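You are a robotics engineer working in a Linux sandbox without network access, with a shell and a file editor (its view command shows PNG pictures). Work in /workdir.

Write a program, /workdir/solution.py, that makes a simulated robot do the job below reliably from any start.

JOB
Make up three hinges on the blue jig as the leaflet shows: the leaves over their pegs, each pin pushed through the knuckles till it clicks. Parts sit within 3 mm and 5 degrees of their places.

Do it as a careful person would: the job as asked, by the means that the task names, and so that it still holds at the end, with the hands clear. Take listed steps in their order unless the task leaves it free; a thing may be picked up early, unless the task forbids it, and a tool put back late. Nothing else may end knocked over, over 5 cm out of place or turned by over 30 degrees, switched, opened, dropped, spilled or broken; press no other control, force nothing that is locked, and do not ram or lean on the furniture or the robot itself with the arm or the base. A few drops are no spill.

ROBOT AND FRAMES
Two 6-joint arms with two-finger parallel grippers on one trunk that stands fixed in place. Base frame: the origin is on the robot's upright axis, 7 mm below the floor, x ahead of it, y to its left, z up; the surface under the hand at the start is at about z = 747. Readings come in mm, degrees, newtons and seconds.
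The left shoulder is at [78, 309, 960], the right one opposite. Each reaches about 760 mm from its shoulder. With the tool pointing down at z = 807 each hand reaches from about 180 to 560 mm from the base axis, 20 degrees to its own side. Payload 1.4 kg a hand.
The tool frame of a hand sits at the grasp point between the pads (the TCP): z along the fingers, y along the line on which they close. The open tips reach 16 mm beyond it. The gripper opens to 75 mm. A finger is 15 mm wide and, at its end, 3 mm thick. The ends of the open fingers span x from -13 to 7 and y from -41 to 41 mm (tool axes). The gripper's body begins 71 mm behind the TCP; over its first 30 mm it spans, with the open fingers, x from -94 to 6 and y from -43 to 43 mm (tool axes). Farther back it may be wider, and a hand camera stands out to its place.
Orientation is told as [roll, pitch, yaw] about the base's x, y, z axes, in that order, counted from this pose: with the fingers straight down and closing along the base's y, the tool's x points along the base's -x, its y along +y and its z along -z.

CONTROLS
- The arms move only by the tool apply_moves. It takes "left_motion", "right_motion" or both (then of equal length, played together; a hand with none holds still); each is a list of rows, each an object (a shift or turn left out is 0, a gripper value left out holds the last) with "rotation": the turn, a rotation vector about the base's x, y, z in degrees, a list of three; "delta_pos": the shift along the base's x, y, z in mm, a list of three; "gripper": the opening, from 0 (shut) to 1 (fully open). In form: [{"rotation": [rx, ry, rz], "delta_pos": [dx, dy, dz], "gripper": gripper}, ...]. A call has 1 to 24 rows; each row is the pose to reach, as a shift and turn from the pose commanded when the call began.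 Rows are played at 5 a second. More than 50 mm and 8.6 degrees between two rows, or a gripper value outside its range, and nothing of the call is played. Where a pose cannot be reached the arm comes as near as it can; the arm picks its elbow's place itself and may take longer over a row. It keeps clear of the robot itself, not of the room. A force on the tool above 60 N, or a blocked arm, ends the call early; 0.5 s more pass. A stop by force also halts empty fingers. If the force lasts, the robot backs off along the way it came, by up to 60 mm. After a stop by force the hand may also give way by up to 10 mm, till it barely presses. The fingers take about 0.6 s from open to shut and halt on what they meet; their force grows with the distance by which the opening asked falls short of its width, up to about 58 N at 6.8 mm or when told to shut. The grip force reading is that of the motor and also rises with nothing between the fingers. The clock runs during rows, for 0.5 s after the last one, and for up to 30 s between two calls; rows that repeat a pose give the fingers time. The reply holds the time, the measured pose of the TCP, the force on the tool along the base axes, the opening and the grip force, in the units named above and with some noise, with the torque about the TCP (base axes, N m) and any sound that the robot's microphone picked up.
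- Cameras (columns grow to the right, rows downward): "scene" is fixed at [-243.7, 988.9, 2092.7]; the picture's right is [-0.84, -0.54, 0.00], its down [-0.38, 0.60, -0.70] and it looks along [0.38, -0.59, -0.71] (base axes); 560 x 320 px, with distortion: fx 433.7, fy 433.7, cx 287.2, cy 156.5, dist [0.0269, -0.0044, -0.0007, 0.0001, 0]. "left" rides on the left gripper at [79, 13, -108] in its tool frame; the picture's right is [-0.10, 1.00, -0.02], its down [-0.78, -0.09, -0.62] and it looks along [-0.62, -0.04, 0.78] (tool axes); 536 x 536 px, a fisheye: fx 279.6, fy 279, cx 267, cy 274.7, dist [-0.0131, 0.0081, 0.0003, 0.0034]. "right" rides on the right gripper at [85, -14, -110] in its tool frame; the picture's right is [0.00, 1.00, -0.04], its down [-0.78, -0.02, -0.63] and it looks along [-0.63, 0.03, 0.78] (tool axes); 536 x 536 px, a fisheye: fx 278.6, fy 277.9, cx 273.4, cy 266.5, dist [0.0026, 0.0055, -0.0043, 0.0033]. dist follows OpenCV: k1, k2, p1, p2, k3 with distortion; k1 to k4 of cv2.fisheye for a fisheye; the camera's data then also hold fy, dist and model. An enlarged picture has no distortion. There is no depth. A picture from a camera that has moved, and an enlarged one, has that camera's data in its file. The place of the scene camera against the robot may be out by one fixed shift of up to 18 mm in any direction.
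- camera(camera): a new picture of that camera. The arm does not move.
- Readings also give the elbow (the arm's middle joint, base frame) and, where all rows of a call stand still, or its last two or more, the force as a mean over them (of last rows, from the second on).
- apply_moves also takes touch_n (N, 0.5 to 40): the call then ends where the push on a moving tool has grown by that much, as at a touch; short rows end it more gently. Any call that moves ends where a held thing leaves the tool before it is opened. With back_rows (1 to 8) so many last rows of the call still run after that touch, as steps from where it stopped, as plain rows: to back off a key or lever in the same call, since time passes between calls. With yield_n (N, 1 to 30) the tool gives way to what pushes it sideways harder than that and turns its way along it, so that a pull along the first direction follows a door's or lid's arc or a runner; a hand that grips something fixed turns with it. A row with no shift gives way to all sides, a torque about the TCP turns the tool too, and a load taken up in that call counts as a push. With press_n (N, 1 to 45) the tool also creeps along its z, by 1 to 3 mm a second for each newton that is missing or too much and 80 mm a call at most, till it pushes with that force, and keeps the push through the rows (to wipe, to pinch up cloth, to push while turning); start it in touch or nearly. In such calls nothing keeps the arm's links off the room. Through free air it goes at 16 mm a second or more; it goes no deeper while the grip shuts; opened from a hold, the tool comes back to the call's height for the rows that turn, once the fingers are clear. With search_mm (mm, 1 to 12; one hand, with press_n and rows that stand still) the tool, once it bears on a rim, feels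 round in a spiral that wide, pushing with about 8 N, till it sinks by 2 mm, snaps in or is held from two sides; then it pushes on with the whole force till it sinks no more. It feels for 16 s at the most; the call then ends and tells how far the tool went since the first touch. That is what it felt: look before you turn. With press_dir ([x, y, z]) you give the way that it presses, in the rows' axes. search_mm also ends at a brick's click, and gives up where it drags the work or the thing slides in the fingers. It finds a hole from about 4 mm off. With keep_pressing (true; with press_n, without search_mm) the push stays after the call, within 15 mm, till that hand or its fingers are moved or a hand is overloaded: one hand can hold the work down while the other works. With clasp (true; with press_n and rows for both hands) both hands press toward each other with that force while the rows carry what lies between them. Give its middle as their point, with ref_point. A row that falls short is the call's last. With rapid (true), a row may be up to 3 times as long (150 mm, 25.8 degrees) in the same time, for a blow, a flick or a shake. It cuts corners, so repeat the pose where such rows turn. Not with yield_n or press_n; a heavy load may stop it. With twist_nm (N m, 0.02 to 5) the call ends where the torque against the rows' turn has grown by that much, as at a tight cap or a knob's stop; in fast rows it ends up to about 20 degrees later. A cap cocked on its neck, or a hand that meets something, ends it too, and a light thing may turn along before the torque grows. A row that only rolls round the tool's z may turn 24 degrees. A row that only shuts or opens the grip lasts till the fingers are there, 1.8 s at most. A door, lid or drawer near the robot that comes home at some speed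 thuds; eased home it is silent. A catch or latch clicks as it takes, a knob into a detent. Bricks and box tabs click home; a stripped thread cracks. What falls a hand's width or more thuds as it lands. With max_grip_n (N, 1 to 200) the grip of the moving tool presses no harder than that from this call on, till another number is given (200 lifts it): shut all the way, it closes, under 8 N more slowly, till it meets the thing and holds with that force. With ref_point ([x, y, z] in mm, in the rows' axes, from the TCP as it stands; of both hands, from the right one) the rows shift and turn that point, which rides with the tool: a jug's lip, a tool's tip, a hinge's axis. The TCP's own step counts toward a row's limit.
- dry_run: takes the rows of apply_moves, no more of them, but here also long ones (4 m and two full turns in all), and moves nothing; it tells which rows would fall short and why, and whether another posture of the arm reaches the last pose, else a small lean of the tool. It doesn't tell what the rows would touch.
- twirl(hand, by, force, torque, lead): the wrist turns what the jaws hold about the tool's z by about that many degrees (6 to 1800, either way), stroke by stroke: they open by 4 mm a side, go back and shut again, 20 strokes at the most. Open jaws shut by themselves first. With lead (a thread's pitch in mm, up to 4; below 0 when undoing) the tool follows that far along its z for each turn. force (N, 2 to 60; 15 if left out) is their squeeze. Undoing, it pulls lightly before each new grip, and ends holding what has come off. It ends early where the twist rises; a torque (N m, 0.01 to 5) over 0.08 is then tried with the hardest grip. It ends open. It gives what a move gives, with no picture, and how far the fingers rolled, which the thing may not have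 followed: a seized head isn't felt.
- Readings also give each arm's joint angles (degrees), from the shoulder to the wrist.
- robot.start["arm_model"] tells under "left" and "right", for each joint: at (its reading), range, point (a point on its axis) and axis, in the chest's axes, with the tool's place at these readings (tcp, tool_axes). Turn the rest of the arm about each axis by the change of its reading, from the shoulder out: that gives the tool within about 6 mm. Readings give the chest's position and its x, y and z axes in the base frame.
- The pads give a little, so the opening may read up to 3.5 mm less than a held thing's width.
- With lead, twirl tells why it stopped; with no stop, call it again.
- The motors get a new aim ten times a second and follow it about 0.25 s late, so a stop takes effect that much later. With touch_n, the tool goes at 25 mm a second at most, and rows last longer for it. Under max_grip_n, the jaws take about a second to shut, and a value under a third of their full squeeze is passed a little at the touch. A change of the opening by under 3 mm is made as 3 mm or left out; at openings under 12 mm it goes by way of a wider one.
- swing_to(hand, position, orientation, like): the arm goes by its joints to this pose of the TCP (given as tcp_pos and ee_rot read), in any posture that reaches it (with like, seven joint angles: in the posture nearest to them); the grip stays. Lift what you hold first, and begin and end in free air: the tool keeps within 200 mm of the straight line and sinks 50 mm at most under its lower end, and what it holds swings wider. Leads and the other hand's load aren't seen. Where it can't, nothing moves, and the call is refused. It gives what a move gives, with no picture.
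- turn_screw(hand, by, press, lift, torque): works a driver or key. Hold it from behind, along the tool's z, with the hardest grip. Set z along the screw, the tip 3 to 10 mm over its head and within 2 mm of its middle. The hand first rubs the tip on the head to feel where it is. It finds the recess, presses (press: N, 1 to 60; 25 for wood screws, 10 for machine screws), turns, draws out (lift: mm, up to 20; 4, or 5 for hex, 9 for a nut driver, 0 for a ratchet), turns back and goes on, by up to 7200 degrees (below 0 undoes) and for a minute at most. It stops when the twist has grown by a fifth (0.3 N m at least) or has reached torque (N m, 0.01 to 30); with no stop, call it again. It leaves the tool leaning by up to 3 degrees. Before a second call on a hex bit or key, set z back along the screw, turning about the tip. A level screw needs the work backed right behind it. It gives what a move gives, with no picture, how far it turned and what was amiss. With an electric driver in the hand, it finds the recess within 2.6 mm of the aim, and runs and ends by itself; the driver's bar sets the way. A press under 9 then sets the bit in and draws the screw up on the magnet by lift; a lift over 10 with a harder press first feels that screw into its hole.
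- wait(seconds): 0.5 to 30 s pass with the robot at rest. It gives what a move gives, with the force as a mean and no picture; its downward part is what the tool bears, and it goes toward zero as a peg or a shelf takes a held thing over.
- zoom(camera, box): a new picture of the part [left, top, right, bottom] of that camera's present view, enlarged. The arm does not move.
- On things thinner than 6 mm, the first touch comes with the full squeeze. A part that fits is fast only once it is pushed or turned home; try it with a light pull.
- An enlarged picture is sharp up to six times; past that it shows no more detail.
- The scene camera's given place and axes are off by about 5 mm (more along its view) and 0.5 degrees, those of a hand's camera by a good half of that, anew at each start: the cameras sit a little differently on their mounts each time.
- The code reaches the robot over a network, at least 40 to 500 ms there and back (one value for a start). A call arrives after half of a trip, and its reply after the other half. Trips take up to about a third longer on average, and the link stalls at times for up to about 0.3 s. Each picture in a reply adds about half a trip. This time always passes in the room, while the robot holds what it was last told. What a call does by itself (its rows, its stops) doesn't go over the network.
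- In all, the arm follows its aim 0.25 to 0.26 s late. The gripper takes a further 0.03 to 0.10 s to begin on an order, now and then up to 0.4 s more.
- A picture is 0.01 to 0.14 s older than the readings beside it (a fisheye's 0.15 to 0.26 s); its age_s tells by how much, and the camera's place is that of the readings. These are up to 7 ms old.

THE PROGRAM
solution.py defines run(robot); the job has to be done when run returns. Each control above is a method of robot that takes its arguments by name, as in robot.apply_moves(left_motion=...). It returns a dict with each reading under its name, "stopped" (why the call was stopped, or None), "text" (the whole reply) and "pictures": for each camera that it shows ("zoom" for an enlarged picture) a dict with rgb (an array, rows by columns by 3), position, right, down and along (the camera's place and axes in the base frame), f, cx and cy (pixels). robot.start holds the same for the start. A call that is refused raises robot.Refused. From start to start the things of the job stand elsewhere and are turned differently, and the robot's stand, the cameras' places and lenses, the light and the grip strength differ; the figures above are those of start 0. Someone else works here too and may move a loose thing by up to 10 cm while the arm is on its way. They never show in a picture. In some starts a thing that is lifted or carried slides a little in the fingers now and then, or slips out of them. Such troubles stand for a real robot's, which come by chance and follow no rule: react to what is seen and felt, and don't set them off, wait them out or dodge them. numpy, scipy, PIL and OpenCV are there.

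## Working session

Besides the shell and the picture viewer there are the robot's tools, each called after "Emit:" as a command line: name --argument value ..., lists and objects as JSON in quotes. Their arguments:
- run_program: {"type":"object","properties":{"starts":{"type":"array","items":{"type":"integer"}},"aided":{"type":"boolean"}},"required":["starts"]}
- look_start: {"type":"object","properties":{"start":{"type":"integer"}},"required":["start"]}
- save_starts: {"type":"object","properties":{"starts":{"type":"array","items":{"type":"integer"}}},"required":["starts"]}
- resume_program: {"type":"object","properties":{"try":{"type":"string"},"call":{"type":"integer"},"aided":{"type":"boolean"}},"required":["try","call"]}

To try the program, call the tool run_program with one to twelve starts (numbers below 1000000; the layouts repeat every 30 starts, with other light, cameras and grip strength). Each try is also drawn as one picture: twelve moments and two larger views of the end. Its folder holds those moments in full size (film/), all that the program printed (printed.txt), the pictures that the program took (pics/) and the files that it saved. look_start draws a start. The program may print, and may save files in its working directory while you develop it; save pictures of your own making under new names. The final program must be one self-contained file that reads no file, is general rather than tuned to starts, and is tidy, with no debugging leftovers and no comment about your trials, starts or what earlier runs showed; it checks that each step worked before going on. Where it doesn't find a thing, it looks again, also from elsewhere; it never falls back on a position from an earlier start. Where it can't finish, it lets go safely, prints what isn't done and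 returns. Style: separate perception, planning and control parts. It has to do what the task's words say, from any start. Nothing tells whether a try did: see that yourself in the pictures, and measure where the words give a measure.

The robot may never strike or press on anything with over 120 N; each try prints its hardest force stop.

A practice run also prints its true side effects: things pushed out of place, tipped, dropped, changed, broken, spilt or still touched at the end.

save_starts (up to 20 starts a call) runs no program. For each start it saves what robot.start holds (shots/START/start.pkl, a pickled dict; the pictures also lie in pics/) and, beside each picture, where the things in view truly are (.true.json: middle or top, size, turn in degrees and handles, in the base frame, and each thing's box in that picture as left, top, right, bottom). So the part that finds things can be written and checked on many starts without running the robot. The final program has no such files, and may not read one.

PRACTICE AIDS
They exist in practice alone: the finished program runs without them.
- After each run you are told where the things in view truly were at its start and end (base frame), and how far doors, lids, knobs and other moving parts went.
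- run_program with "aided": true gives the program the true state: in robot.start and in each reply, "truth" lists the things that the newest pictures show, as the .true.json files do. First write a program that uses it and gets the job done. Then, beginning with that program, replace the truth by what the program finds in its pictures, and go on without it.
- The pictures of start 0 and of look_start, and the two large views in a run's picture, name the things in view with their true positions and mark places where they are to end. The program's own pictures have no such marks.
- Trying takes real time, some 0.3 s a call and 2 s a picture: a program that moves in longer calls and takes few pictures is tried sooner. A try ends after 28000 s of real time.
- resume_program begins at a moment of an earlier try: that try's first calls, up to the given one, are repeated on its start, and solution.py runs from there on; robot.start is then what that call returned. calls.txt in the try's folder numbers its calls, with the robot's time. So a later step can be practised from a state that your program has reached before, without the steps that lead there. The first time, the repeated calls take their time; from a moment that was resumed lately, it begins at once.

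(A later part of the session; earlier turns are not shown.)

View /tmp/m.png

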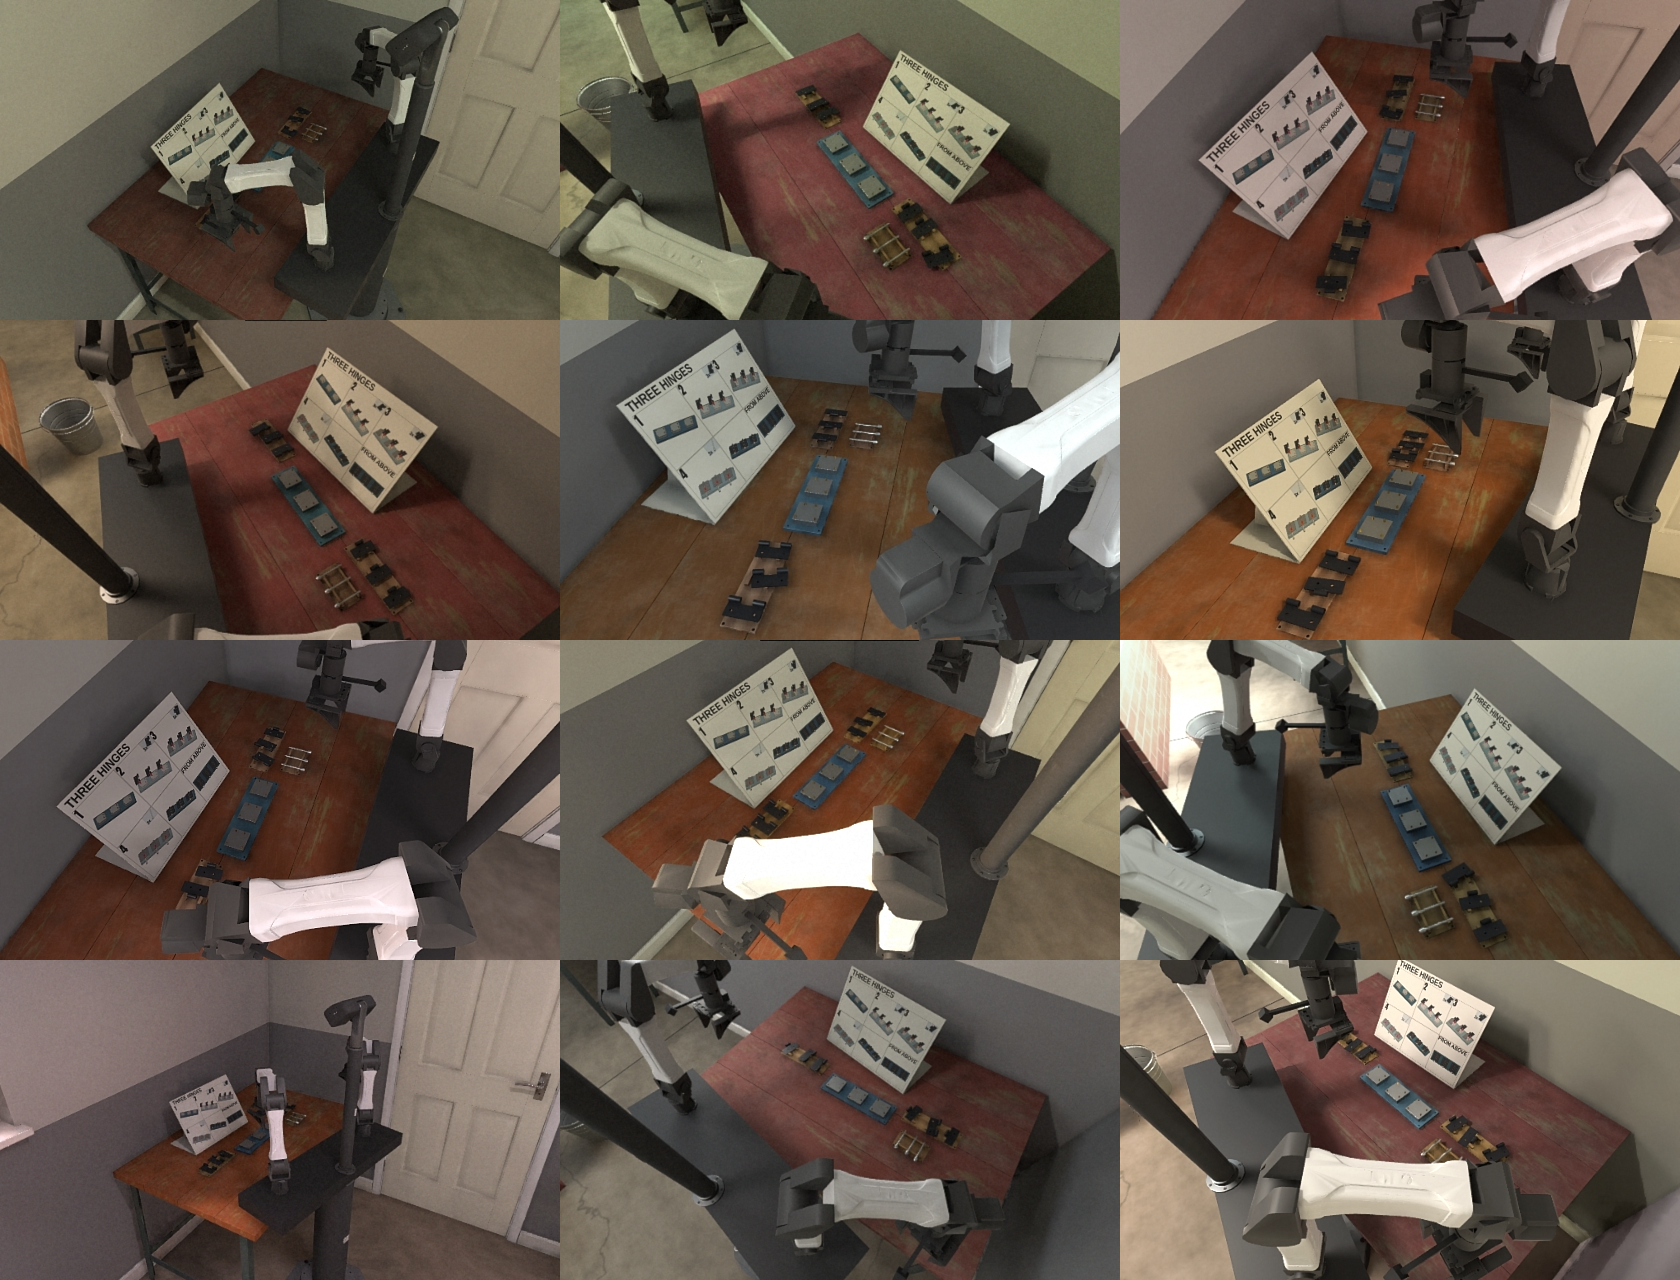

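```bash
cd /workdir; cat > solution.py <<'E'
def run(robot):
    for box in ([50,0,250,210],[80,80,150,135],[125,35,185,110],[160,10,215,80],[110,115,180,185],[155,95,210,150],[180,65,235,125],[205,125,305,225],[215,170,280,225],[145,215,245,320],[240,80,330,140]):
        r=robot.zoom(camera='scene',box=box)
        print({k:(v.shape if k=='rgb' else v) for k,v in r['pictures']['zoom'].items()})
    print(r['text'])
    print(dir(robot))
E
```

```text
(no output)
```

Emit:
run_program --starts '[4]' --aided true

```text
start 4: the program ran to its end; ended at 4 s after 11 calls; force stops 0; side effects: none; picture: runs/003_start4/film.png
truly, at the start (base frame, mm): two-knuckle leaf middle [628.0, 279.0, 766.0], turned -101.0 degrees; one-knuckle leaf middle [512.0, -300.0, 766.0], turned -101.0 degrees; two-knuckle leaf middle [591.0, 207.0, 766.0], turned -85.0 degrees; one-knuckle leaf middle [498.0, -371.0, 766.0], turned -101.0 degrees; two-knuckle leaf middle [595.0, 134.0, 766.0], turned -96.0 degrees; one-knuckle leaf middle [484.0, -441.0, 766.0], turned -101.0 degrees; hinge pin middle [399.0, -283.0, 766.0], turned -101.0 degrees; hinge pin middle [391.0, -324.0, 766.0], turned -101.0 degrees; hinge pin middle [383.0, -364.0, 766.0], turned -101.0 degrees
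truly, at the end (base frame, mm): two-knuckle leaf middle [628.0, 279.0, 766.0], turned -101.0 degrees; one-knuckle leaf middle [512.0, -300.0, 766.0], turned -101.0 degrees; two-knuckle leaf middle [591.0, 207.0, 766.0], turned -85.0 degrees; one-knuckle leaf middle [498.0, -371.0, 766.0], turned -101.0 degrees; two-knuckle leaf middle [595.0, 134.0, 766.0], turned -96.0 degrees; one-knuckle leaf middle [484.0, -441.0, 766.0], turned -101.0 degrees; hinge pin middle [399.0, -283.0, 766.0], turned -101.0 degrees; hinge pin middle [391.0, -324.0, 766.0], turned -101.0 degrees; hinge pin middle [383.0, -364.0, 766.0], turned -101.0 degrees
 ]), 'down': array([-0.0178,  0.6396, -0.7685]), 'along': array([ 0.0213, -0.7682, -0.6399]), 'f': 1959.7, 'cx': 700.1, 'cy': 700.0, 'age_s': 0.05, 'rgb': (318, 560, 3)}
{'position': array([ 429.1,  747. , 1462.2]), 'right': array([-0.9996, -0.0278,  0.    ]), 'down': array([-0.0178,  0.6396, -0.7685]), 'along': array([ 0.0213, -0.7682, -0.6399]), 'f': 1948.2, 'cx': 889.2, 'cy': 221.2, 'age_s': 0.038, 'rgb': (318, 560, 3)}
{'position': array([ 429.1,  747. , 1462.2]), 'right': array([-0.9996, -0.0278,  0.    ]), 'down': array([-0.0178,  0.6396, -0.7685]), 'along': array([ 0.0213, -0.7682, -0.6399]), 'f': 2475.9, 'cx': 840.8, 'cy': 397.1, 'age_s': 0.045, 'rgb': (318, 560, 3)}
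{'position': array([ 429.1,  747. , 1462.2]), 'right': array([-0.9996, -0.0278,  0.    ]), 'down': array([-0.0178,  0.6396, -0.7685]), 'along': array([ 0.0213, -0.7682, -0.6399]), 'f': 2272.9, 'cx': 663.3, 'cy': 523.2, 'age_s': 0.042, 'rgb': (318, 560, 3)}
{'position': array([ 429.1,  747. , 1462.2]), 'right': array([-0.9996, -0.0278,  0.    ]), 'down': array([-0.0178,  0.6396, -0.7685]), 'along': array([ 0.0213, -0.7682, -0.6399]), 'f': 1361.5, 'cx': 359.3, 'cy': 123.0, 'age_s': 0.03, 'rgb': (318, 560, 3)}
{'position': array([ 429.1,  747. , 1462.2]), 'right': array([-0.9996, -0.0278,  0.    ]), 'down': array([-0.0178,  0.6396, -0.7685]), 'along': array([ 0.0213, -0.7682, -0.6399]), 'f': 2472.1, 'cx': 467.4, 'cy': -36.5, 'age_s': 0.027, 'rgb': (318, 560, 3)}
{'position': array([ 429.1,  747. , 1462.2]), 'right': array([-0.9996, -0.0278,  0.    ]), 'down': array([-0.0178,  0.6396, -0.7685]), 'along': array([ 0.0213, -0.7682, -0.6399]), 'f': 1303.9, 'cx': 536.8, 'cy': -155.7, 'age_s': 0.038, 'rgb': (318, 560, 3)}
{'position': array([ 429.1,  747. , 1462.2]), 'right': array([-0.9996, -0.0278,  0.    ]), 'down': array([-0.0178,  0.6396, -0.7685]), 'along': array([ 0.0213, -0.7682, -0.6399]), 'f': 2269.8, 'cx': 253.9, 'cy': 444.0, 'age_s': 0.035, 'rgb': (318, 560, 3)}
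5.29 times; it has an f, cx and cy of its own
['Refused', '__class__', '__copy__', '__deepcopy__', '__delattr__', '__dict__', '__dir__', '__doc__', '__eq__', '__firstlineno__', '__format__', '__ge__', '__getattr__', '__getattribute__', '__getstate__', '__gt__', '__hash__', '__init__', '__init_subclass__', '__le__', '__lt__', '__module__', '__ne__', '__new__', '__reduce__', '__reduce_ex__', '__repr__', '__setattr__', '__sizeof__', '__static_attributes__', '__str__', '__subclasshook__', '__weakref__', '_answer', '_n', 'start']
```

```bash
cd /workdir; ls -R runs/003_start4; cat runs/003_start4/calls.txt; mkdir -p tools; cat > tools/mont.py <<'E'
import sys,numpy as np
from PIL import Image, ImageDraw
def mont(files,cols,out,scale=1.0,label=True):
    ims=[Image.open(f).convert('RGB') if isinstance(f,str) else Image.fromarray(f).convert('RGB') for f in files]
    ims=[i.resize((int(i.width*scale),int(i.height*scale)),Image.LANCZOS) for i in ims]
    w=max(i.width for i in ims);h=max(i.height for i in ims)
    rows=(len(ims)+cols-1)//cols
    M=Image.new('RGB',(w*cols,h*rows))
    for k,i in enumerate(ims):
        M.paste(i,((k%cols)*w,(k//cols)*h))
        if label and isinstance(files[k],str): ImageDraw.Draw(M).text(((k%cols)*w+3,(k//cols)*h+3),files[k].split('/')[-1],fill=(255,255,0))
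    M.save(out)
if __name__=='__main__':
    mont(sys.argv[3:],int(sys.argv[1]),'/tmp/m.png',float(sys.argv[2]))
E
python3 tools/mont.py 3 1 runs/003_start4/pics/*zoom*.png
```

```text
runs/003_start4:
calls.txt
film
film.png
pics
printed.txt
solution.py

runs/003_start4/film:
00_0s.png
01_0s.png
02_0s.png
03_0s.png
04_0s.png
05_0s.png
06_4s.png
07_4s.png
08_4s.png
09_4s.png
10_4s.png
11_4s.png

runs/003_start4/pics:
000_left.json
000_left.png
000_right.json
000_right.png
000_scene.json
000_scene.png
001_zoom.json
001_zoom.png
002_zoom.json
002_zoom.png
003_zoom.json
003_zoom.png
004_zoom.json
004_zoom.png
005_zoom.json
005_zoom.png
006_zoom.json
006_zoom.png
007_zoom.json
007_zoom.png
008_zoom.json
008_zoom.png
009_zoom.json
009_zoom.png
010_zoom.json
010_zoom.png
011_zoom.json
011_zoom.png
1 0.1 s zoom
2 0.5 s zoom
3 0.8 s zoom
4 1.1 s zoom
5 1.4 s zoom
6 1.8 s zoom
7 2.1 s zoom
8 2.4 s zoom
9 2.7 s zoom
10 3.0 s zoom
11 3.4 s zoom
```

View /tmp/m.png

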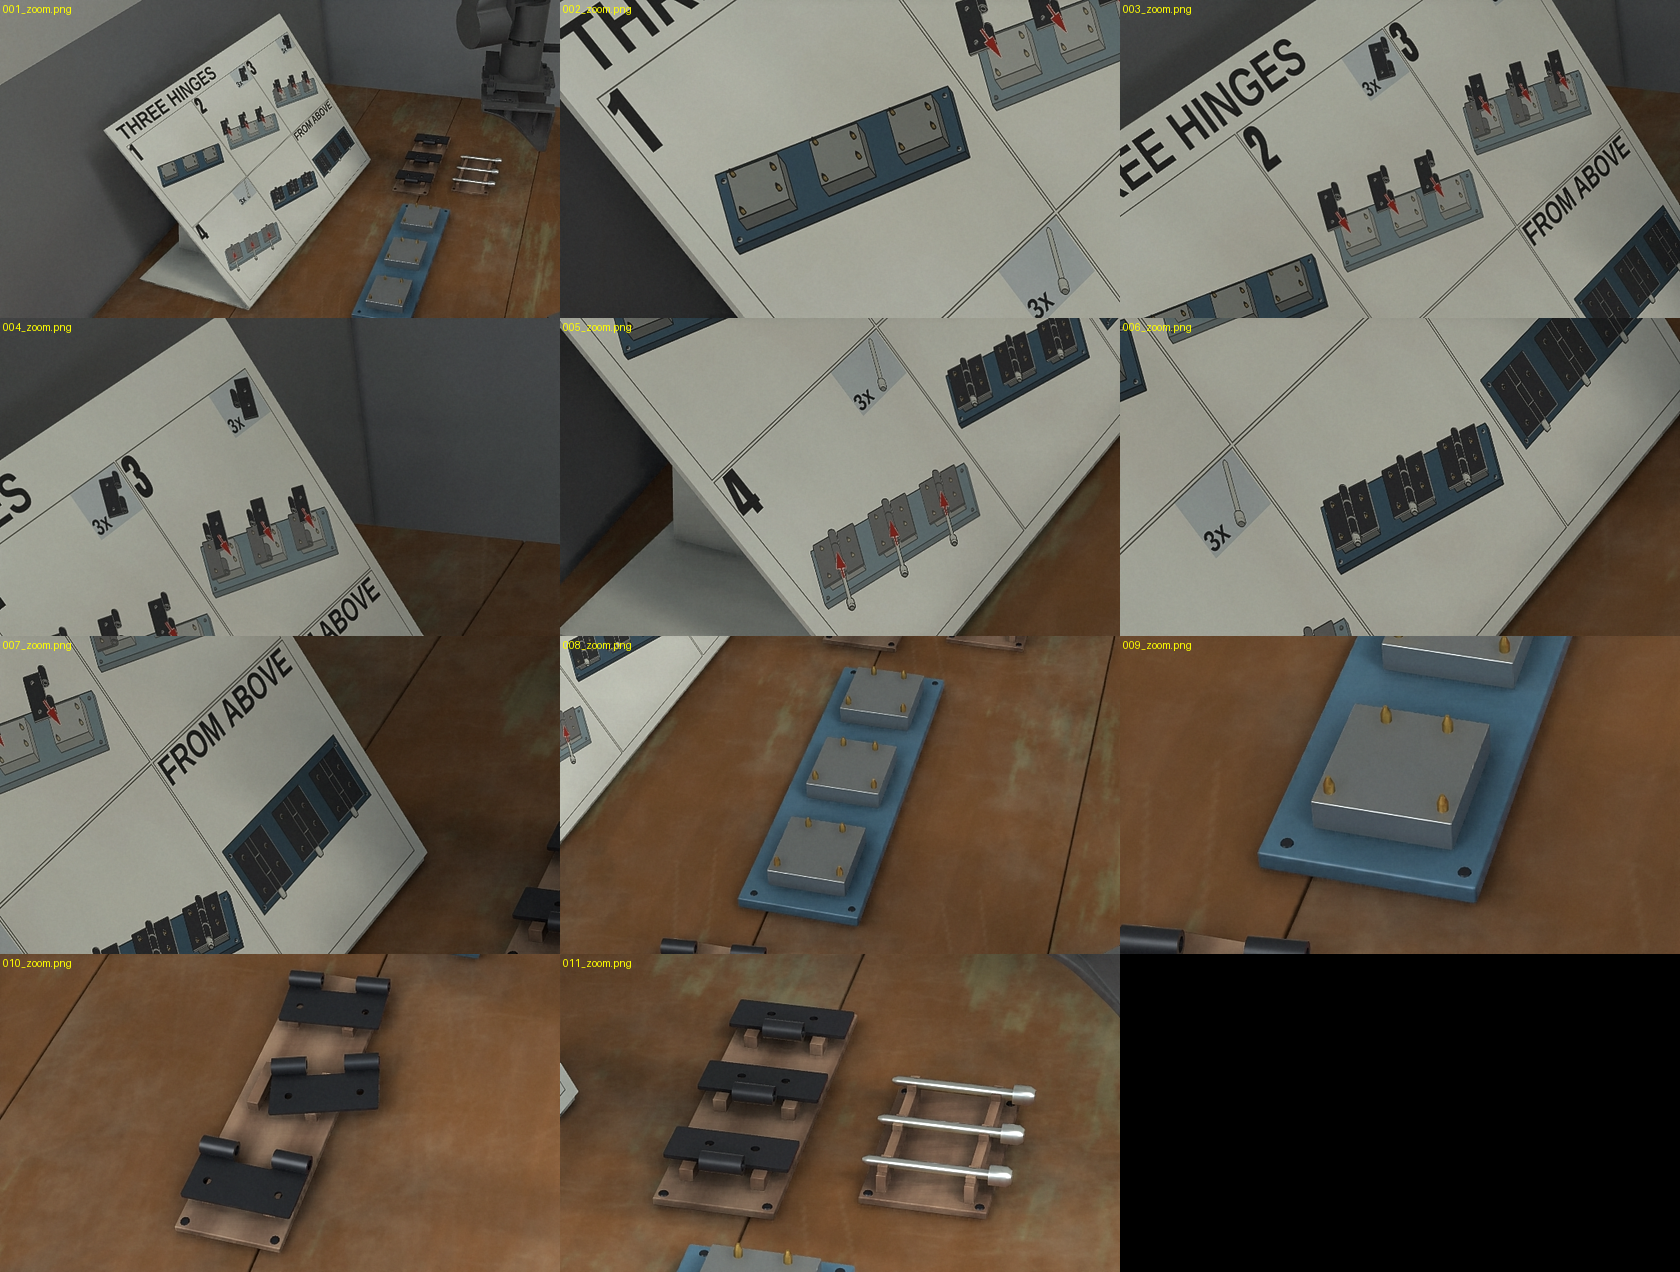

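```bash
cd /workdir; mkdir -p dev; cat > dev/kin.py <<'E'
import numpy as np
from scipy.spatial.transform import Rotation as Rot
DOWN = np.diag([-1.0, 1.0, -1.0])
def rot(axis, deg): return Rot.from_euler(axis, deg, degrees=True).as_matrix()
def pose(R, p):
    T = np.eye(4); T[:3, :3] = R; T[:3, 3] = p; return T
def read_pose(r, side):
    return pose(rot('xyz', r[side + '_ee_rot']) @ DOWN, r[side + '_tcp_pos'])
SG = {'left': 1.0, 'right': -1.0}
L1, L2, BEND, L3, TOOL = 264.0, 252.24, 13.76, 74.0, np.array([44.0, 0, 166.3])
def read_q(r, side):
    a = np.array(r[side + '_joint angles'])[[0, 1, 3, 4, 5, 6]]
    s = SG[side]
    return np.array([-s * a[0], a[1], a[2], a[3], s * (a[4] - 90), s * a[5]])
def fk(q, side):
    Rz = rot('z', q[0])
    d = lambda a: np.array([np.sin(np.radians(a)), 0, np.cos(np.radians(a))])
    w = np.array([20., 0, 0]) + L1 * d(q[1]) + L2 * d(q[1] + q[2] - BEND) + L3 * d(q[1] + q[2] + q[3])
    R = Rz @ rot('y', q[1] + q[2] + q[3] - 180) @ rot('x', q[4]) @ rot('z', q[5]) @ DOWN
    return pose(R, np.array([60, 300 * SG[side], 960.]) + Rz @ w + R @ TOOL)
def ik(T, side):
    R = T[:3, :3]
    w = T[:3, 3] - R @ TOOL - np.array([60, 300 * SG[side], 960.])
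    q0 = np.degrees(np.arctan2(w[1], w[0]))
    a, q4, q5 = Rot.from_matrix(rot('z', -q0) @ R @ DOWN).as_euler('YXZ', degrees=True)
    r = np.hypot(w[0], w[1]) - 20 + L3 * np.sin(np.radians(a)); z = w[2] + L3 * np.cos(np.radians(a))
    c = (r * r + z * z - L1 * L1 - L2 * L2) / (2 * L1 * L2)
    if abs(c) > 1: return None
    e = np.arccos(c)
    q1 = np.degrees(np.arctan2(r, z) - np.arctan2(L2 * np.sin(e), L1 + L2 * np.cos(e)))
    q2 = np.degrees(e) + BEND
    return np.array([q0, q1, q2, a + 180 - q1 - q2, q4, q5])
def tool(p, yaw=0, pitch=0, roll=0):
    return pose(rot('z', yaw) @ rot('x', roll) @ rot('y', -pitch) @ DOWN, p)
E
cat > /tmp/a.py <<'E'
import sys,pickle;sys.path.insert(0,'dev')
from kin import *
np.set_printoptions(precision=2,suppress=True,linewidth=150)
for s in range(6):
    d=pickle.load(open(f'shots/{s}/start.pkl','rb'))
    for side in SG:
        T=read_pose(d,side);q=read_q(d,side)
        p=d['pictures'][side]
        C=np.linalg.inv(T)@pose(np.c_[p['right'],p['down'],p['along']],p['position'])
        print(side,q,ik(T,side)-q,fk(q,side)[:3,3]-T[:3,3],C[:3,3],C[:3,2],C[:3,0])
for th in (0,10,20,25,30,35,40):
    for r in range(700,300,-2):
        q=ik(tool([60+r,-300,775],0,th),'right')
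        if q is not None and q[2]>30: print(th,r,q);break
E
python3 /tmp/a.py
cat dev/kin.py > solution.py; cat >> solution.py <<'E'
import pickle, time, os
LOG=[]
def run(robot):
    print(os.getcwd(), os.cpu_count())
    cmd={s:pose(DOWN,robot.start[s+'_tcp_pos']) for s in SG}
    def log(tag,r):
        LOG.append((tag,{s:cmd[s].copy() for s in SG},r))
    log('start',robot.start)
    def rows(side,Ts,g=None):
        out=[]
        for T in Ts:
            row={'delta_pos':list(map(float,T[:3,3]-cmd[side][:3,3])),'rotation':list(map(float,Rot.from_matrix(T[:3,:3]@cmd[side][:3,:3].T).as_rotvec(degrees=True)))}
            if g is not None: row['gripper']=g
            out.append(row)
        return out
    def go(side,T,g=None,**kw):
        A=cmd[side]; rv=Rot.from_matrix(T[:3,:3]@A[:3,:3].T).as_rotvec(); dp=T[:3,3]-A[:3,3]
        n=int(min(24,max(2,np.ceil(np.linalg.norm(dp)/25),np.ceil(np.degrees(np.linalg.norm(rv))/5))))
        Ts=[pose(Rot.from_rotvec(rv*k/n).as_matrix()@A[:3,:3],A[:3,3]+dp*k/n) for k in range(1,n+1)]
        t=time.time()
        r=robot.apply_moves(**{side+'_motion':rows(side,Ts,g)},**kw); cmd[side]=T; log('go '+side,r)
        print(side,round(time.time()-t,2),np.round(np.array(r[side+'_tcp_pos'])-T[:3,3],1),np.round(ik(read_pose(r,side),side)-ik(T,side),2),r[side+'_ft_force'],list(r['pictures']))
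        return r
    def pic(side,box=None):
        t=time.time()
        r=robot.camera(camera=side) if box is None else robot.zoom(camera=side,box=box)
        log('pic '+side,r); print('pic',round(time.time()-t,2),r['text'],list(r))
    r=go('right',tool([480,-80,860],-11,20)); print(r['text']); pic('right')
    go('right',tool([540,-80,820],-11,20)); pic('right'); pic('right',[134,134,402,402]); pic('right',[223,223,313,313])
    go('right',tool([540,-170,820],-11,20),0.3); pic('right'); pic('right',[134,134,402,402])
    go('right',tool([500,-300,830],-11,0),0.0); pic('right'); pic('right',[134,134,402,402]); pic('scene',[200,30,300,130])
    go('right',tool([400,-324,820],-11,0),1.0); pic('right'); pic('right',[134,134,402,402]); pic('scene',[240,30,340,130])
    go('left',tool([590,207,830],-11,25)); pic('left'); pic('left',[134,134,402,402]); pic('scene',[140,170,260,290])
    go('left',tool([450,200,830],0,0),0.0); pic('left'); pic('left',[134,134,402,402]); pic('scene',[200,160,320,270])
    go('left',tool([450,200,830],-90,0),0.5); pic('left'); pic('scene',[200,160,320,270])
    go('right',tool([540,-80,830],-11,20))
    q0=ik(cmd['right'],'right')
    for k in list(range(1,9))+list(range(7,-9,-1))+list(range(-7,1)):
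        go('right',fk(q0+k*np.array([.2,.2,-.3,.4,.4,.4]),'right'))
    for k in range(3):
        r=robot.wait(seconds=2); log('wait',r); print(r['right_tcp_pos'],r['right_ee_rot'],r['right_ft_force'])
    print(r['text'])
    print(robot.dry_run(right_motion=[{'delta_pos':[200,0,0]}])['text'])
    pickle.dump(LOG,open('log.pkl','wb'))
E
```

```text
left [ 26.1   5.1 101.4  73.3   0.6 -26.1] [ 0.01 -0.05 -0.06  0.04 -0.06 -0.01] [-0.12  0.1  -0.43] [  78.4    12.44 -108.88] [-0.62 -0.04  0.78] [-0.1   1.   -0.02]
right [-40.2   3.6 102.8  73.2  -0.7  40.3] [-0.03 -0.01 -0.02 -0.01  0.03  0.03] [-0.04  0.15 -0.11] [  84.72  -14.49 -110.36] [-0.63  0.03  0.78] [ 0.    1.   -0.04]
left [ 24.8   5.3  93.7  81.    0.7 -24.9] [ 0.08  0.04 -0.01 -0.01 -0.03 -0.08] [ 0.03 -0.32  0.14] [  84.3    12.6  -109.73] [-0.65 -0.1   0.75] [-0.11  0.99  0.04]
right [-41.8   4.1 103.1  72.6  -0.3  41.8] [-0.06 -0.01 -0.06 -0.08  0.07  0.06] [-0.37  0.46 -0.17] [  83.22   -2.94 -105.53] [-0.54  0.07  0.84] [0.16 0.99 0.02]
left [ 21.8   5.9 103.5  70.4   0.6 -21.8] [-0.09  0.04 -0.07  0.06  0.09  0.08] [-0.13  0.15 -0.15] [  78.99    3.03 -109.13] [-0.59 -0.1   0.8 ] [-0.05  0.99  0.09]
right [ 25.4   6.1  96.6  77.4   0.2 -25.6] [-0.04 -0.06  0.01 -0.   -0.07  0.04] [-0.1   0.39 -0.19] [  84.87   -6.6  -109.46] [-0.57  0.07  0.82] [ 0.05  1.   -0.05]
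left [ 52.4   2.2 101.2  76.    0.3 -52.4] [ 0.04  0.05 -0.02  0.04 -0.01 -0.04] [ 0.13 -0.06  0.11] [  82.81   12.27 -111.52] [-0.66 -0.01  0.75] [-0.08  1.   -0.05]
right [-14.8   6.5  96.6  77.   -0.6  14.7] [ 0.01 -0.03  0.05  0.02 -0.06 -0.01] [0.34 0.03 0.01] [  77.94  -11.96 -106.97] [-0.67  0.08  0.73] [ 0.06  1.   -0.06]
left [ 31.6   5.  101.1  73.9   0.4 -31.7] [-0.09 -0.06 -0.02  0.03  0.05 -0.01] [-0.12  0.26 -0.34] [  79.31    5.61 -111.99] [-0.59 -0.06  0.81] [-0.03  1.    0.05]
right [ 30.6  15.   89.4  76.1   0.1 -30.5] [-0.02 -0.03 -0.06  0.07  0.07 -0.08] [ 0.08 -0.14 -0.43] [  78.15  -12.19 -108.2 ] [-0.67  0.02  0.74] [0.03 1.   0.  ]
left [-20.7  -0.8  93.   87.8  -0.4  20.7] [-0.06 -0.04  0.02 -0.02 -0.01 -0.04] [ 0.12  0.2  -0.07] [  82.82   12.98 -111.25] [-0.56  0.01  0.83] [-0.08  0.99 -0.07]
right [-19.8   5.9 100.2  74.   -0.6  19.8] [-0.05 -0.05 -0.06  0.   -0.03 -0.04] [-0.1   0.37 -0.46] [  81.45  -13.86 -106.58] [-0.57  0.02  0.82] [0.1  0.99 0.05]
0 484 [ 0.   75.8  30.1  74.09  0.    0.  ]
10 526 [ 0.   75.39 30.02 64.59  0.    0.  ]
20 568 [ 0.   75.16 31.27 53.57  0.    0.  ]
25 590 [ 0.   76.18 30.24 48.58  0.    0.  ]
30 610 [ 0.   76.18 31.67 42.16  0.    0.  ]
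35 630 [ 0.   76.81 32.21 35.97  0.    0.  ]
40 650 [ 0.   78.19 31.63 30.18  0.    0.  ]
```

Emit:
run_program --starts '[4]' --aided true

```text
start 4: the program ran to its end; ended at 74 s after 65 calls; force stops 0; side effects: none; picture: runs/004_start4/film.png
truly, at the start (base frame, mm): two-knuckle leaf middle [628.0, 279.0, 766.0], turned -101.0 degrees; one-knuckle leaf middle [512.0, -300.0, 766.0], turned -101.0 degrees; two-knuckle leaf middle [591.0, 207.0, 766.0], turned -85.0 degrees; one-knuckle leaf middle [498.0, -371.0, 766.0], turned -101.0 degrees; two-knuckle leaf middle [595.0, 134.0, 766.0], turned -96.0 degrees; one-knuckle leaf middle [484.0, -441.0, 766.0], turned -101.0 degrees; hinge pin middle [399.0, -283.0, 766.0], turned -101.0 degrees; hinge pin middle [391.0, -324.0, 766.0], turned -101.0 degrees; hinge pin middle [383.0, -364.0, 766.0], turned -101.0 degrees
truly, at the end (base frame, mm): two-knuckle leaf middle [628.0, 279.0, 766.0], turned -101.0 degrees; one-knuckle leaf middle [512.0, -300.0, 766.0], turned -101.0 degrees; two-knuckle leaf middle [591.0, 207.0, 766.0], turned -85.0 degrees; one-knuckle leaf middle [498.0, -371.0, 766.0], turned -101.0 degrees; two-knuckle leaf middle [595.0, 134.0, 766.0], turned -96.0 degrees; one-knuckle leaf middle [484.0, -441.0, 766.0], turned -101.0 degrees; hinge pin middle [399.0, -283.0, 766.0], turned -101.0 degrees; hinge leaflet middle [771.0, -196.0, 888.0], turned -108.0 degrees
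] []
right 0.52 [-0.7  1.2 -1.4] [ 0.03  1.21 -2.09  1.68  0.4   0.08] [-1.9, -1.2, -0.8] []
right 0.74 [-1.5  0.9 -3.8] [-0.04  1.36 -1.88  1.56  0.71  0.38] [-1.9, -1.1, 0.3] []
right 0.57 [-2.   1.1 -4.2] [ 0.01  1.06 -1.22  1.09  0.63  0.15] [-3.3, -1.0, 0.1] []
right 0.56 [-0.4  0.4 -0.8] [-0.17  0.94 -1.73  1.46  0.78  0.19] [-2.2, -0.1, 0.2] []
right 0.54 [-1.3  0.9 -2.2] [ 0.04  0.95 -1.45  1.28  0.41  0.34] [2.6, 2.4, -0.2] []
right 0.52 [-0.7  1.3 -1.6] [ 0.03  1.23 -2.12  1.75  0.44  0.15] [-2.7, -1.1, -0.5] []
right 0.77 [-1.1  1.6 -3.7] [-0.02  1.17 -1.54  1.18  0.8   0.31] [2.4, 1.6, 0.0] []
right 0.54 [-2.3  1.2 -3.7] [ 0.15  0.9  -1.01  1.04  0.28  0.23] [1.8, 1.2, -0.4] []
right 0.55 [-1.8  0.  -2.8] [ 0.11  0.57 -0.55  0.75 -0.13 -0.17] [-0.5, 0.1, -0.3] []
right 0.54 [-1.3 -0.6 -1.6] [-0.04  0.23 -0.16  0.44  0.06 -0.26] [6.7, 2.9, -0.1] []
right 0.55 [ 0.3 -0.1  1.4] [-0.08  0.27 -0.88  0.81  0.16 -0.15] [8.1, 2.6, 0.1] []
right 0.81 [ 1.4 -1.2  2.9] [-0.23  0.53 -1.7   1.44  0.12 -0.22] [7.0, 3.3, 1.0] []
right 0.58 [ 1.3 -1.5  1.6] [-0.21  0.34 -1.02  0.82  0.02 -0.03] [-2.9, -1.6, -0.3] []
right 0.57 [ 1.2 -0.5  0.6] [-0.05  0.36 -0.82  0.55 -0.22 -0.26] [-6.1, -2.8, 0.5] []
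right 0.56 [ 1.2 -1.2  1.1] [-0.14  0.82 -1.86  1.51 -0.17 -0.35] [-5.8, -2.6, -0.1] []
right 0.53 [ 1.7 -2.   2.1] [-0.24  0.66 -1.77  1.42 -0.09  0.07] [-4.6, -2.3, -0.5] []
[541.7, -82.0, 832.2] [-0.3, -19.8, -11.1] [-1.1, -1.5, -0.4]
[541.7, -82.0, 832.2] [-0.3, -19.8, -11.1] [-1.9, -1.4, -0.7]
[541.7, -82.0, 832.2] [-0.3, -19.8, -11.1] [-1.6, -1.0, 0.0]
time: 73.4
left_tcp_pos: [448.7, 201.3, 827.2]
left_ee_rot: [0.0, 0.4, -89.8]
left_ft_force: [-0.2, 0.1, -0.5]
left_mean force: [0.45, -0.1, -0.5]
left_ft_torque: [-0.04, 0.02, 0.05]
left_finger_gap: 38.1
left_grip_force: 0.0
left_joint angles: [20.3, 38.2, 0.0, 89.0, 52.9, 90.4, -69.5]
left_elbow: [231.9, 236.0, 1167.1]
right_tcp_pos: [541.7, -82.0, 832.2]
right_ee_rot: [-0.3, -19.8, -11.1]
right_ft_force: [-1.6, -1.0, 0.0]
right_mean force: [-2.07, -1.12, 0.01]
right_ft_torque: [0.0, -0.01, 0.0]
right_finger_gap: 75.0
right_grip_force: 0.0
right_joint angles: [25.4, 58.7, 0.0, 50.2, 55.2, 101.9, 34.9]
right_elbow: [282.1, -195.1, 1097.0]
chest position: [0.1, 0.1, 959.9]
chest axes: [[1.0, 0.0, 0.0], [0.0, 1.0, 0.0], [0.0, 0.0, 1.0]]
right hand would fall short: row 1 (row 1: the arm can't take that pose from this posture; short by 171.0 mm and 0.0 degrees; no clear posture reaches the last pose from here)
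```

```bash
cd /workdir; ls runs/004_start4 runs/004_start4/pics | head -80 | tr '\n' ' '; head -95 runs/004_start4/printed.txt | cut -c1-220 | grep -v "^left_\|^chest"; python3 tools/mont.py 4 0.8 $(ls runs/004_start4/pics/*.png | tail -n +4)
```

```text
runs/004_start4: calls.txt film film.png log.pkl pics printed.txt solution.py  runs/004_start4/pics: 000_left.json 000_left.png 000_right.json 000_right.png 000_scene.json 000_scene.png 002_right.json 002_right.png 004_right.json 004_right.png 005_zoom.json 005_zoom.png 006_zoom.json 006_zoom.png 009_right.json 009_right.png 010_zoom.json 010_zoom.png 012_right.json 012_right.png 013_zoom.json 013_zoom.png 014_zoom.json 014_zoom.png 017_right.json 017_right.png 018_zoom.json 018_zoom.png 019_zoom.json 019_zoom.png 022_left.json 022_left.png 023_zoom.json 023_zoom.png 024_zoom.json 024_zoom.png 026_left.json 026_left.png 027_zoom.json 027_zoom.png 028_zoom.json 028_zoom.png 031_left.json 031_left.png 032_zoom.json 032_zoom.png /workdir/runs/004_start4 2
right 1.17 [-5.   1.3  1. ] [ 0.33 -0.04 -0.29  1.27  0.29 -0.04] [-5.3, -2.8, 0.2] []
time: 2.4
right_tcp_pos: [475.0, -78.7, 861.0]
right_ee_rot: [-0.4, -19.1, -10.5]
right_ft_force: [-5.3, -2.8, 0.2]
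right_ft_torque: [0.01, -0.02, 0.03]
right_finger_gap: 75.0
right_grip_force: 0.0
right_joint angles: [29.2, 41.7, 0.0, 74.1, 49.5, 102.4, 38.2]
right_elbow: [230.8, -205.1, 1156.9]
right joints allow a turn about the tool's z of: [80.0, -160.0]
pic 0.91 taken ['stopped', 'text', 'taken', 'truth', 'pictures']
right 0.68 [-1.2  0.6  0.4] [ 0.11  0.4  -0.92  1.03 -0.02 -0.12] [-8.8, -4.3, -0.4] []
pic 0.74 taken ['stopped', 'text', 'taken', 'truth', 'pictures']
pic 0.83 1.63 times; it has an f, cx and cy of its own ['stopped', 'text', '1.63 times; it has an f, cx and cy of its own', 'truth', 'pictures']
pic 0.76 5.82 times; it has an f, cx and cy of its own ['stopped', 'text', '5.82 times; it has an f, cx and cy of its own', 'truth', 'pictures']
right 0.8 [-1.  -2.  -3.3] [-0.12  0.53 -0.28  0.4  -0.2   0.01] [4.8, 1.8, -1.2] []
pic 0.98 taken ['stopped', 'text', 'taken', 'truth', 'pictures']
pic 0.67 1.63 times; it has an f, cx and cy of its own ['stopped', 'text', '1.63 times; it has an f, cx and cy of its own', 'truth', 'pictures']
right 1.0 [0.5 0.9 0.8] [ 0.25  0.33 -0.78  0.62 -0.38 -0.15] [-2.6, 0.0, 0.9] []
pic 0.72 taken ['stopped', 'text', 'taken', 'truth', 'pictures']
pic 0.73 1.63 times; it has an f, cx and cy of its own ['stopped', 'text', '1.63 times; it has an f, cx and cy of its own', 'truth', 'pictures']
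pic 0.51 3.19 times; it has an f, cx and cy of its own ['stopped', 'text', '3.19 times; it has an f, cx and cy of its own', 'truth', 'pictures']
right 0.96 [ 1.9  1.4 -3.5] [ 0.36  1.18 -0.94  0.29 -0.24 -0.16] [6.4, -1.6, -1.9] []
pic 0.89 taken ['stopped', 'text', 'taken', 'truth', 'pictures']
pic 0.62 1.63 times; it has an f, cx and cy of its own ['stopped', 'text', '1.63 times; it has an f, cx and cy of its own', 'truth', 'pictures']
pic 0.44 3.19 times; it has an f, cx and cy of its own ['stopped', 'text', '3.19 times; it has an f, cx and cy of its own', 'truth', 'pictures']
left 2.14 [1.  0.3 2.1] [-0.12  0.01 -0.49  0.36  0.48 -0.25] [-9.8, 2.6, 0.1] []
pic 1.06 taken ['stopped', 'text', 'taken', 'truth', 'pictures']
pic 0.64 1.62 times; it has an f, cx and cy of its own ['stopped', 'text', '1.62 times; it has an f, cx and cy of its own', 'truth', 'pictures']
pic 0.43 2.65 times; it has an f, cx and cy of its own ['stopped', 'text', '2.65 times; it has an f, cx and cy of its own', 'truth', 'pictures']
left 0.94 [-0.2  2.7 -3. ] [ 0.21  0.64 -0.32  0.26  0.28 -0.41] [3.6, -1.0, -0.2] []
pic 0.72 taken ['stopped', 'text', 'taken', 'truth', 'pictures']
pic 0.8 1.62 times; it has an f, cx and cy of its own ['stopped', 'text', '1.62 times; it has an f, cx and cy of its own', 'truth', 'pictures']
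pic 0.43 2.89 times; it has an f, cx and cy of its own ['stopped', 'text', '2.89 times; it has an f, cx and cy of its own', 'truth', 'pictures']
left 2.27 [-0.8  1.  -2.3] [-0.08 -0.02  0.69 -0.71  0.44  0.18] [5.0, -2.4, -1.4] []
pic 1.0 taken ['stopped', 'text', 'taken', 'truth', 'pictures']
pic 0.52 2.89 times; it has an f, cx and cy of its own ['stopped', 'text', '2.89 times; it has an f, cx and cy of its own', 'truth', 'pictures']
right 1.67 [ 0.  -1.9  0.2] [-0.37  0.19 -0.47  0.55  0.66  0.48] [-7.6, -4.3, -1.0] []
right 0.55 [ 1.6 -1.   1. ] [-0.24  0.7  -1.58  1.11  0.26  0.2 ] [0.0, 0.1, -0.3] []
right 0.53 [ 1.4 -0.5  1.6] [-0.14  0.53 -1.4   1.03  0.06 -0.15] [-0.2, 0.3, 0.2] []
right 0.8 [ 1.8 -0.9  2. ] [-0.16  0.62 -1.64  1.2  -0.09 -0.22] [0.2, 0.0, 0.6] []
right 0.54 [ 1.3 -1.   1.2] [-0.17  0.45 -1.16  0.88 -0.02 -0.28] [-2.0, -0.8, -0.3] []
right 0.51 [ 1.4 -1.1  1.4] [-0.2   0.49 -1.25  0.9   0.09  0.16] [-4.7, -3.3, 0.0] []
right 0.51 [ 2.2 -1.6  1.1] [-0.31  1.03 -2.25  1.59  0.17  0.06] [-2.9, -1.5, -0.4] []
right 0.56 [ 1.4 -0.9  1.7] [-0.12  0.68 -1.69  1.3  -0.18 -0.27] [1.2, 0.4, -0.5] []
right 0.85 [ 1.9 -2.   1.8] [-0.23  0.58 -1.52  1.16 -0.2  -0.02] [1.4, -0.2, 0.5] []
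right 0.56 [-0.9 -1.2 -1.5] [-0.1   0.67 -0.98  1.    0.11  0.13] [3.2, 2.9, 0.2] []
right 0.52 [-1.7 -0.4 -3.1] [-0.06  0.99 -1.27  1.21  0.4   0.31] [-0.7, -0.1, 0.0] []
right 0.54 [-1.8 -0.6 -2.5] [-0.03  0.65 -0.74  0.87  0.21  0.27] [7.9, 4.6, 0.7] []
right 0.53 [-1.3  2.2 -0.7] [ 0.21  0.7  -1.24  0.99  0.27  0.26] [10.2, 3.3, -0.3] []
right 0.76 [-1.8  1.9 -1.7] [ 0.13  0.96 -1.52  1.33  0.48  0.16] [-1.8, -0.8, -1.0] []
right 0.54 [-2.1  0.9 -3. ] [ 0.04  0.65 -0.66  0.7   0.53  0.33] [3.2, 2.2, -0.9] []
right 0.54 [-0.9  1.3 -1.6] [-0.04  0.97 -1.57  1.26  0.71  0.21] [-1.9, -1.1, 0.0] []
right 0.57 [-1.4  1.3 -2.8] [ 0.1   1.   -1.37  1.11  0.35  0.32] [-1.7, -1.4, 0.5] []
right 0.52 [-0.7  1.2 -1.4] [ 0.03  1.21 -2.09  1.68  0.4   0.08] [-1.9, -1.2, -0.8] []
right 0.74 [-1.5  0.9 -3.8] [-0.04  1.36 -1.88  1.56  0.71  0.38] [-1.9, -1.1, 0.3] []
right 0.57 [-2.   1.1 -4.2] [ 0.01  1.06 -1.22  1.09  0.63  0.15] [-3.3, -1.0, 0.1] []
right 0.56 [-0.4  0.4 -0.8] [-0.17  0.94 -1.73  1.46  0.78  0.19] [-2.2, -0.1, 0.2] []
right 0.54 [-1.3  0.9 -2.2] [ 0.04  0.95 -1.45  1.28  0.41  0.34] [2.6, 2.4, -0.2] []
right 0.52 [-0.7  1.3 -1.6] [ 0.03  1.23 -2.12  1.75  0.44  0.15] [-2.7, -1.1, -0.5] []
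right 0.77 [-1.1  1.6 -3.7] [-0.02  1.17 -1.54  1.18  0.8   0.31] [2.4, 1.6, 0.0] []
right 0.54 [-2.3  1.2 -3.7] [ 0.15  0.9  -1.01  1.04  0.28  0.23] [1.8, 1.2, -0.4] []
right 0.55 [-1.8  0.  -2.8] [ 0.11  0.57 -0.55  0.75 -0.13 -0.17] [-0.5, 0.1, -0.3] []
right 0.54 [-1.3 -0.6 -1.6] [-0.04  0.23 -0.16  0.44  0.06 -0.26] [6.7, 2.9, -0.1] []
right 0.55 [ 0.3 -0.1  1.4] [-0.08  0.27 -0.88  0.81  0.16 -0.15] [8.1, 2.6, 0.1] []
right 0.81 [ 1.4 -1.2  2.9] [-0.23  0.53 -1.7   1.44  0.12 -0.22] [7.0, 3.3, 1.0] []
right 0.58 [ 1.3 -1.5  1.6] [-0.21  0.34 -1.02  0.82  0.02 -0.03] [-2.9, -1.6, -0.3] []
right 0.57 [ 1.2 -0.5  0.6] [-0.05  0.36 -0.82  0.55 -0.22 -0.26] [-6.1, -2.8, 0.5] []
right 0.56 [ 1.2 -1.2  1.1] [-0.14  0.82 -1.86  1.51 -0.17 -0.35] [-5.8, -2.6, -0.1] []
right 0.53 [ 1.7 -2.   2.1] [-0.24  0.66 -1.77  1.42 -0.09  0.07] [-4.6, -2.3, -0.5] []
[541.7, -82.0, 832.2] [-0.3, -19.8, -11.1] [-1.1, -1.5, -0.4]
[541.7, -82.0, 832.2] [-0.3, -19.8, -11.1] [-1.9, -1.4, -0.7]
[541.7, -82.0, 832.2] [-0.3, -19.8, -11.1] [-1.6, -1.0, 0.0]
time: 73.4
```

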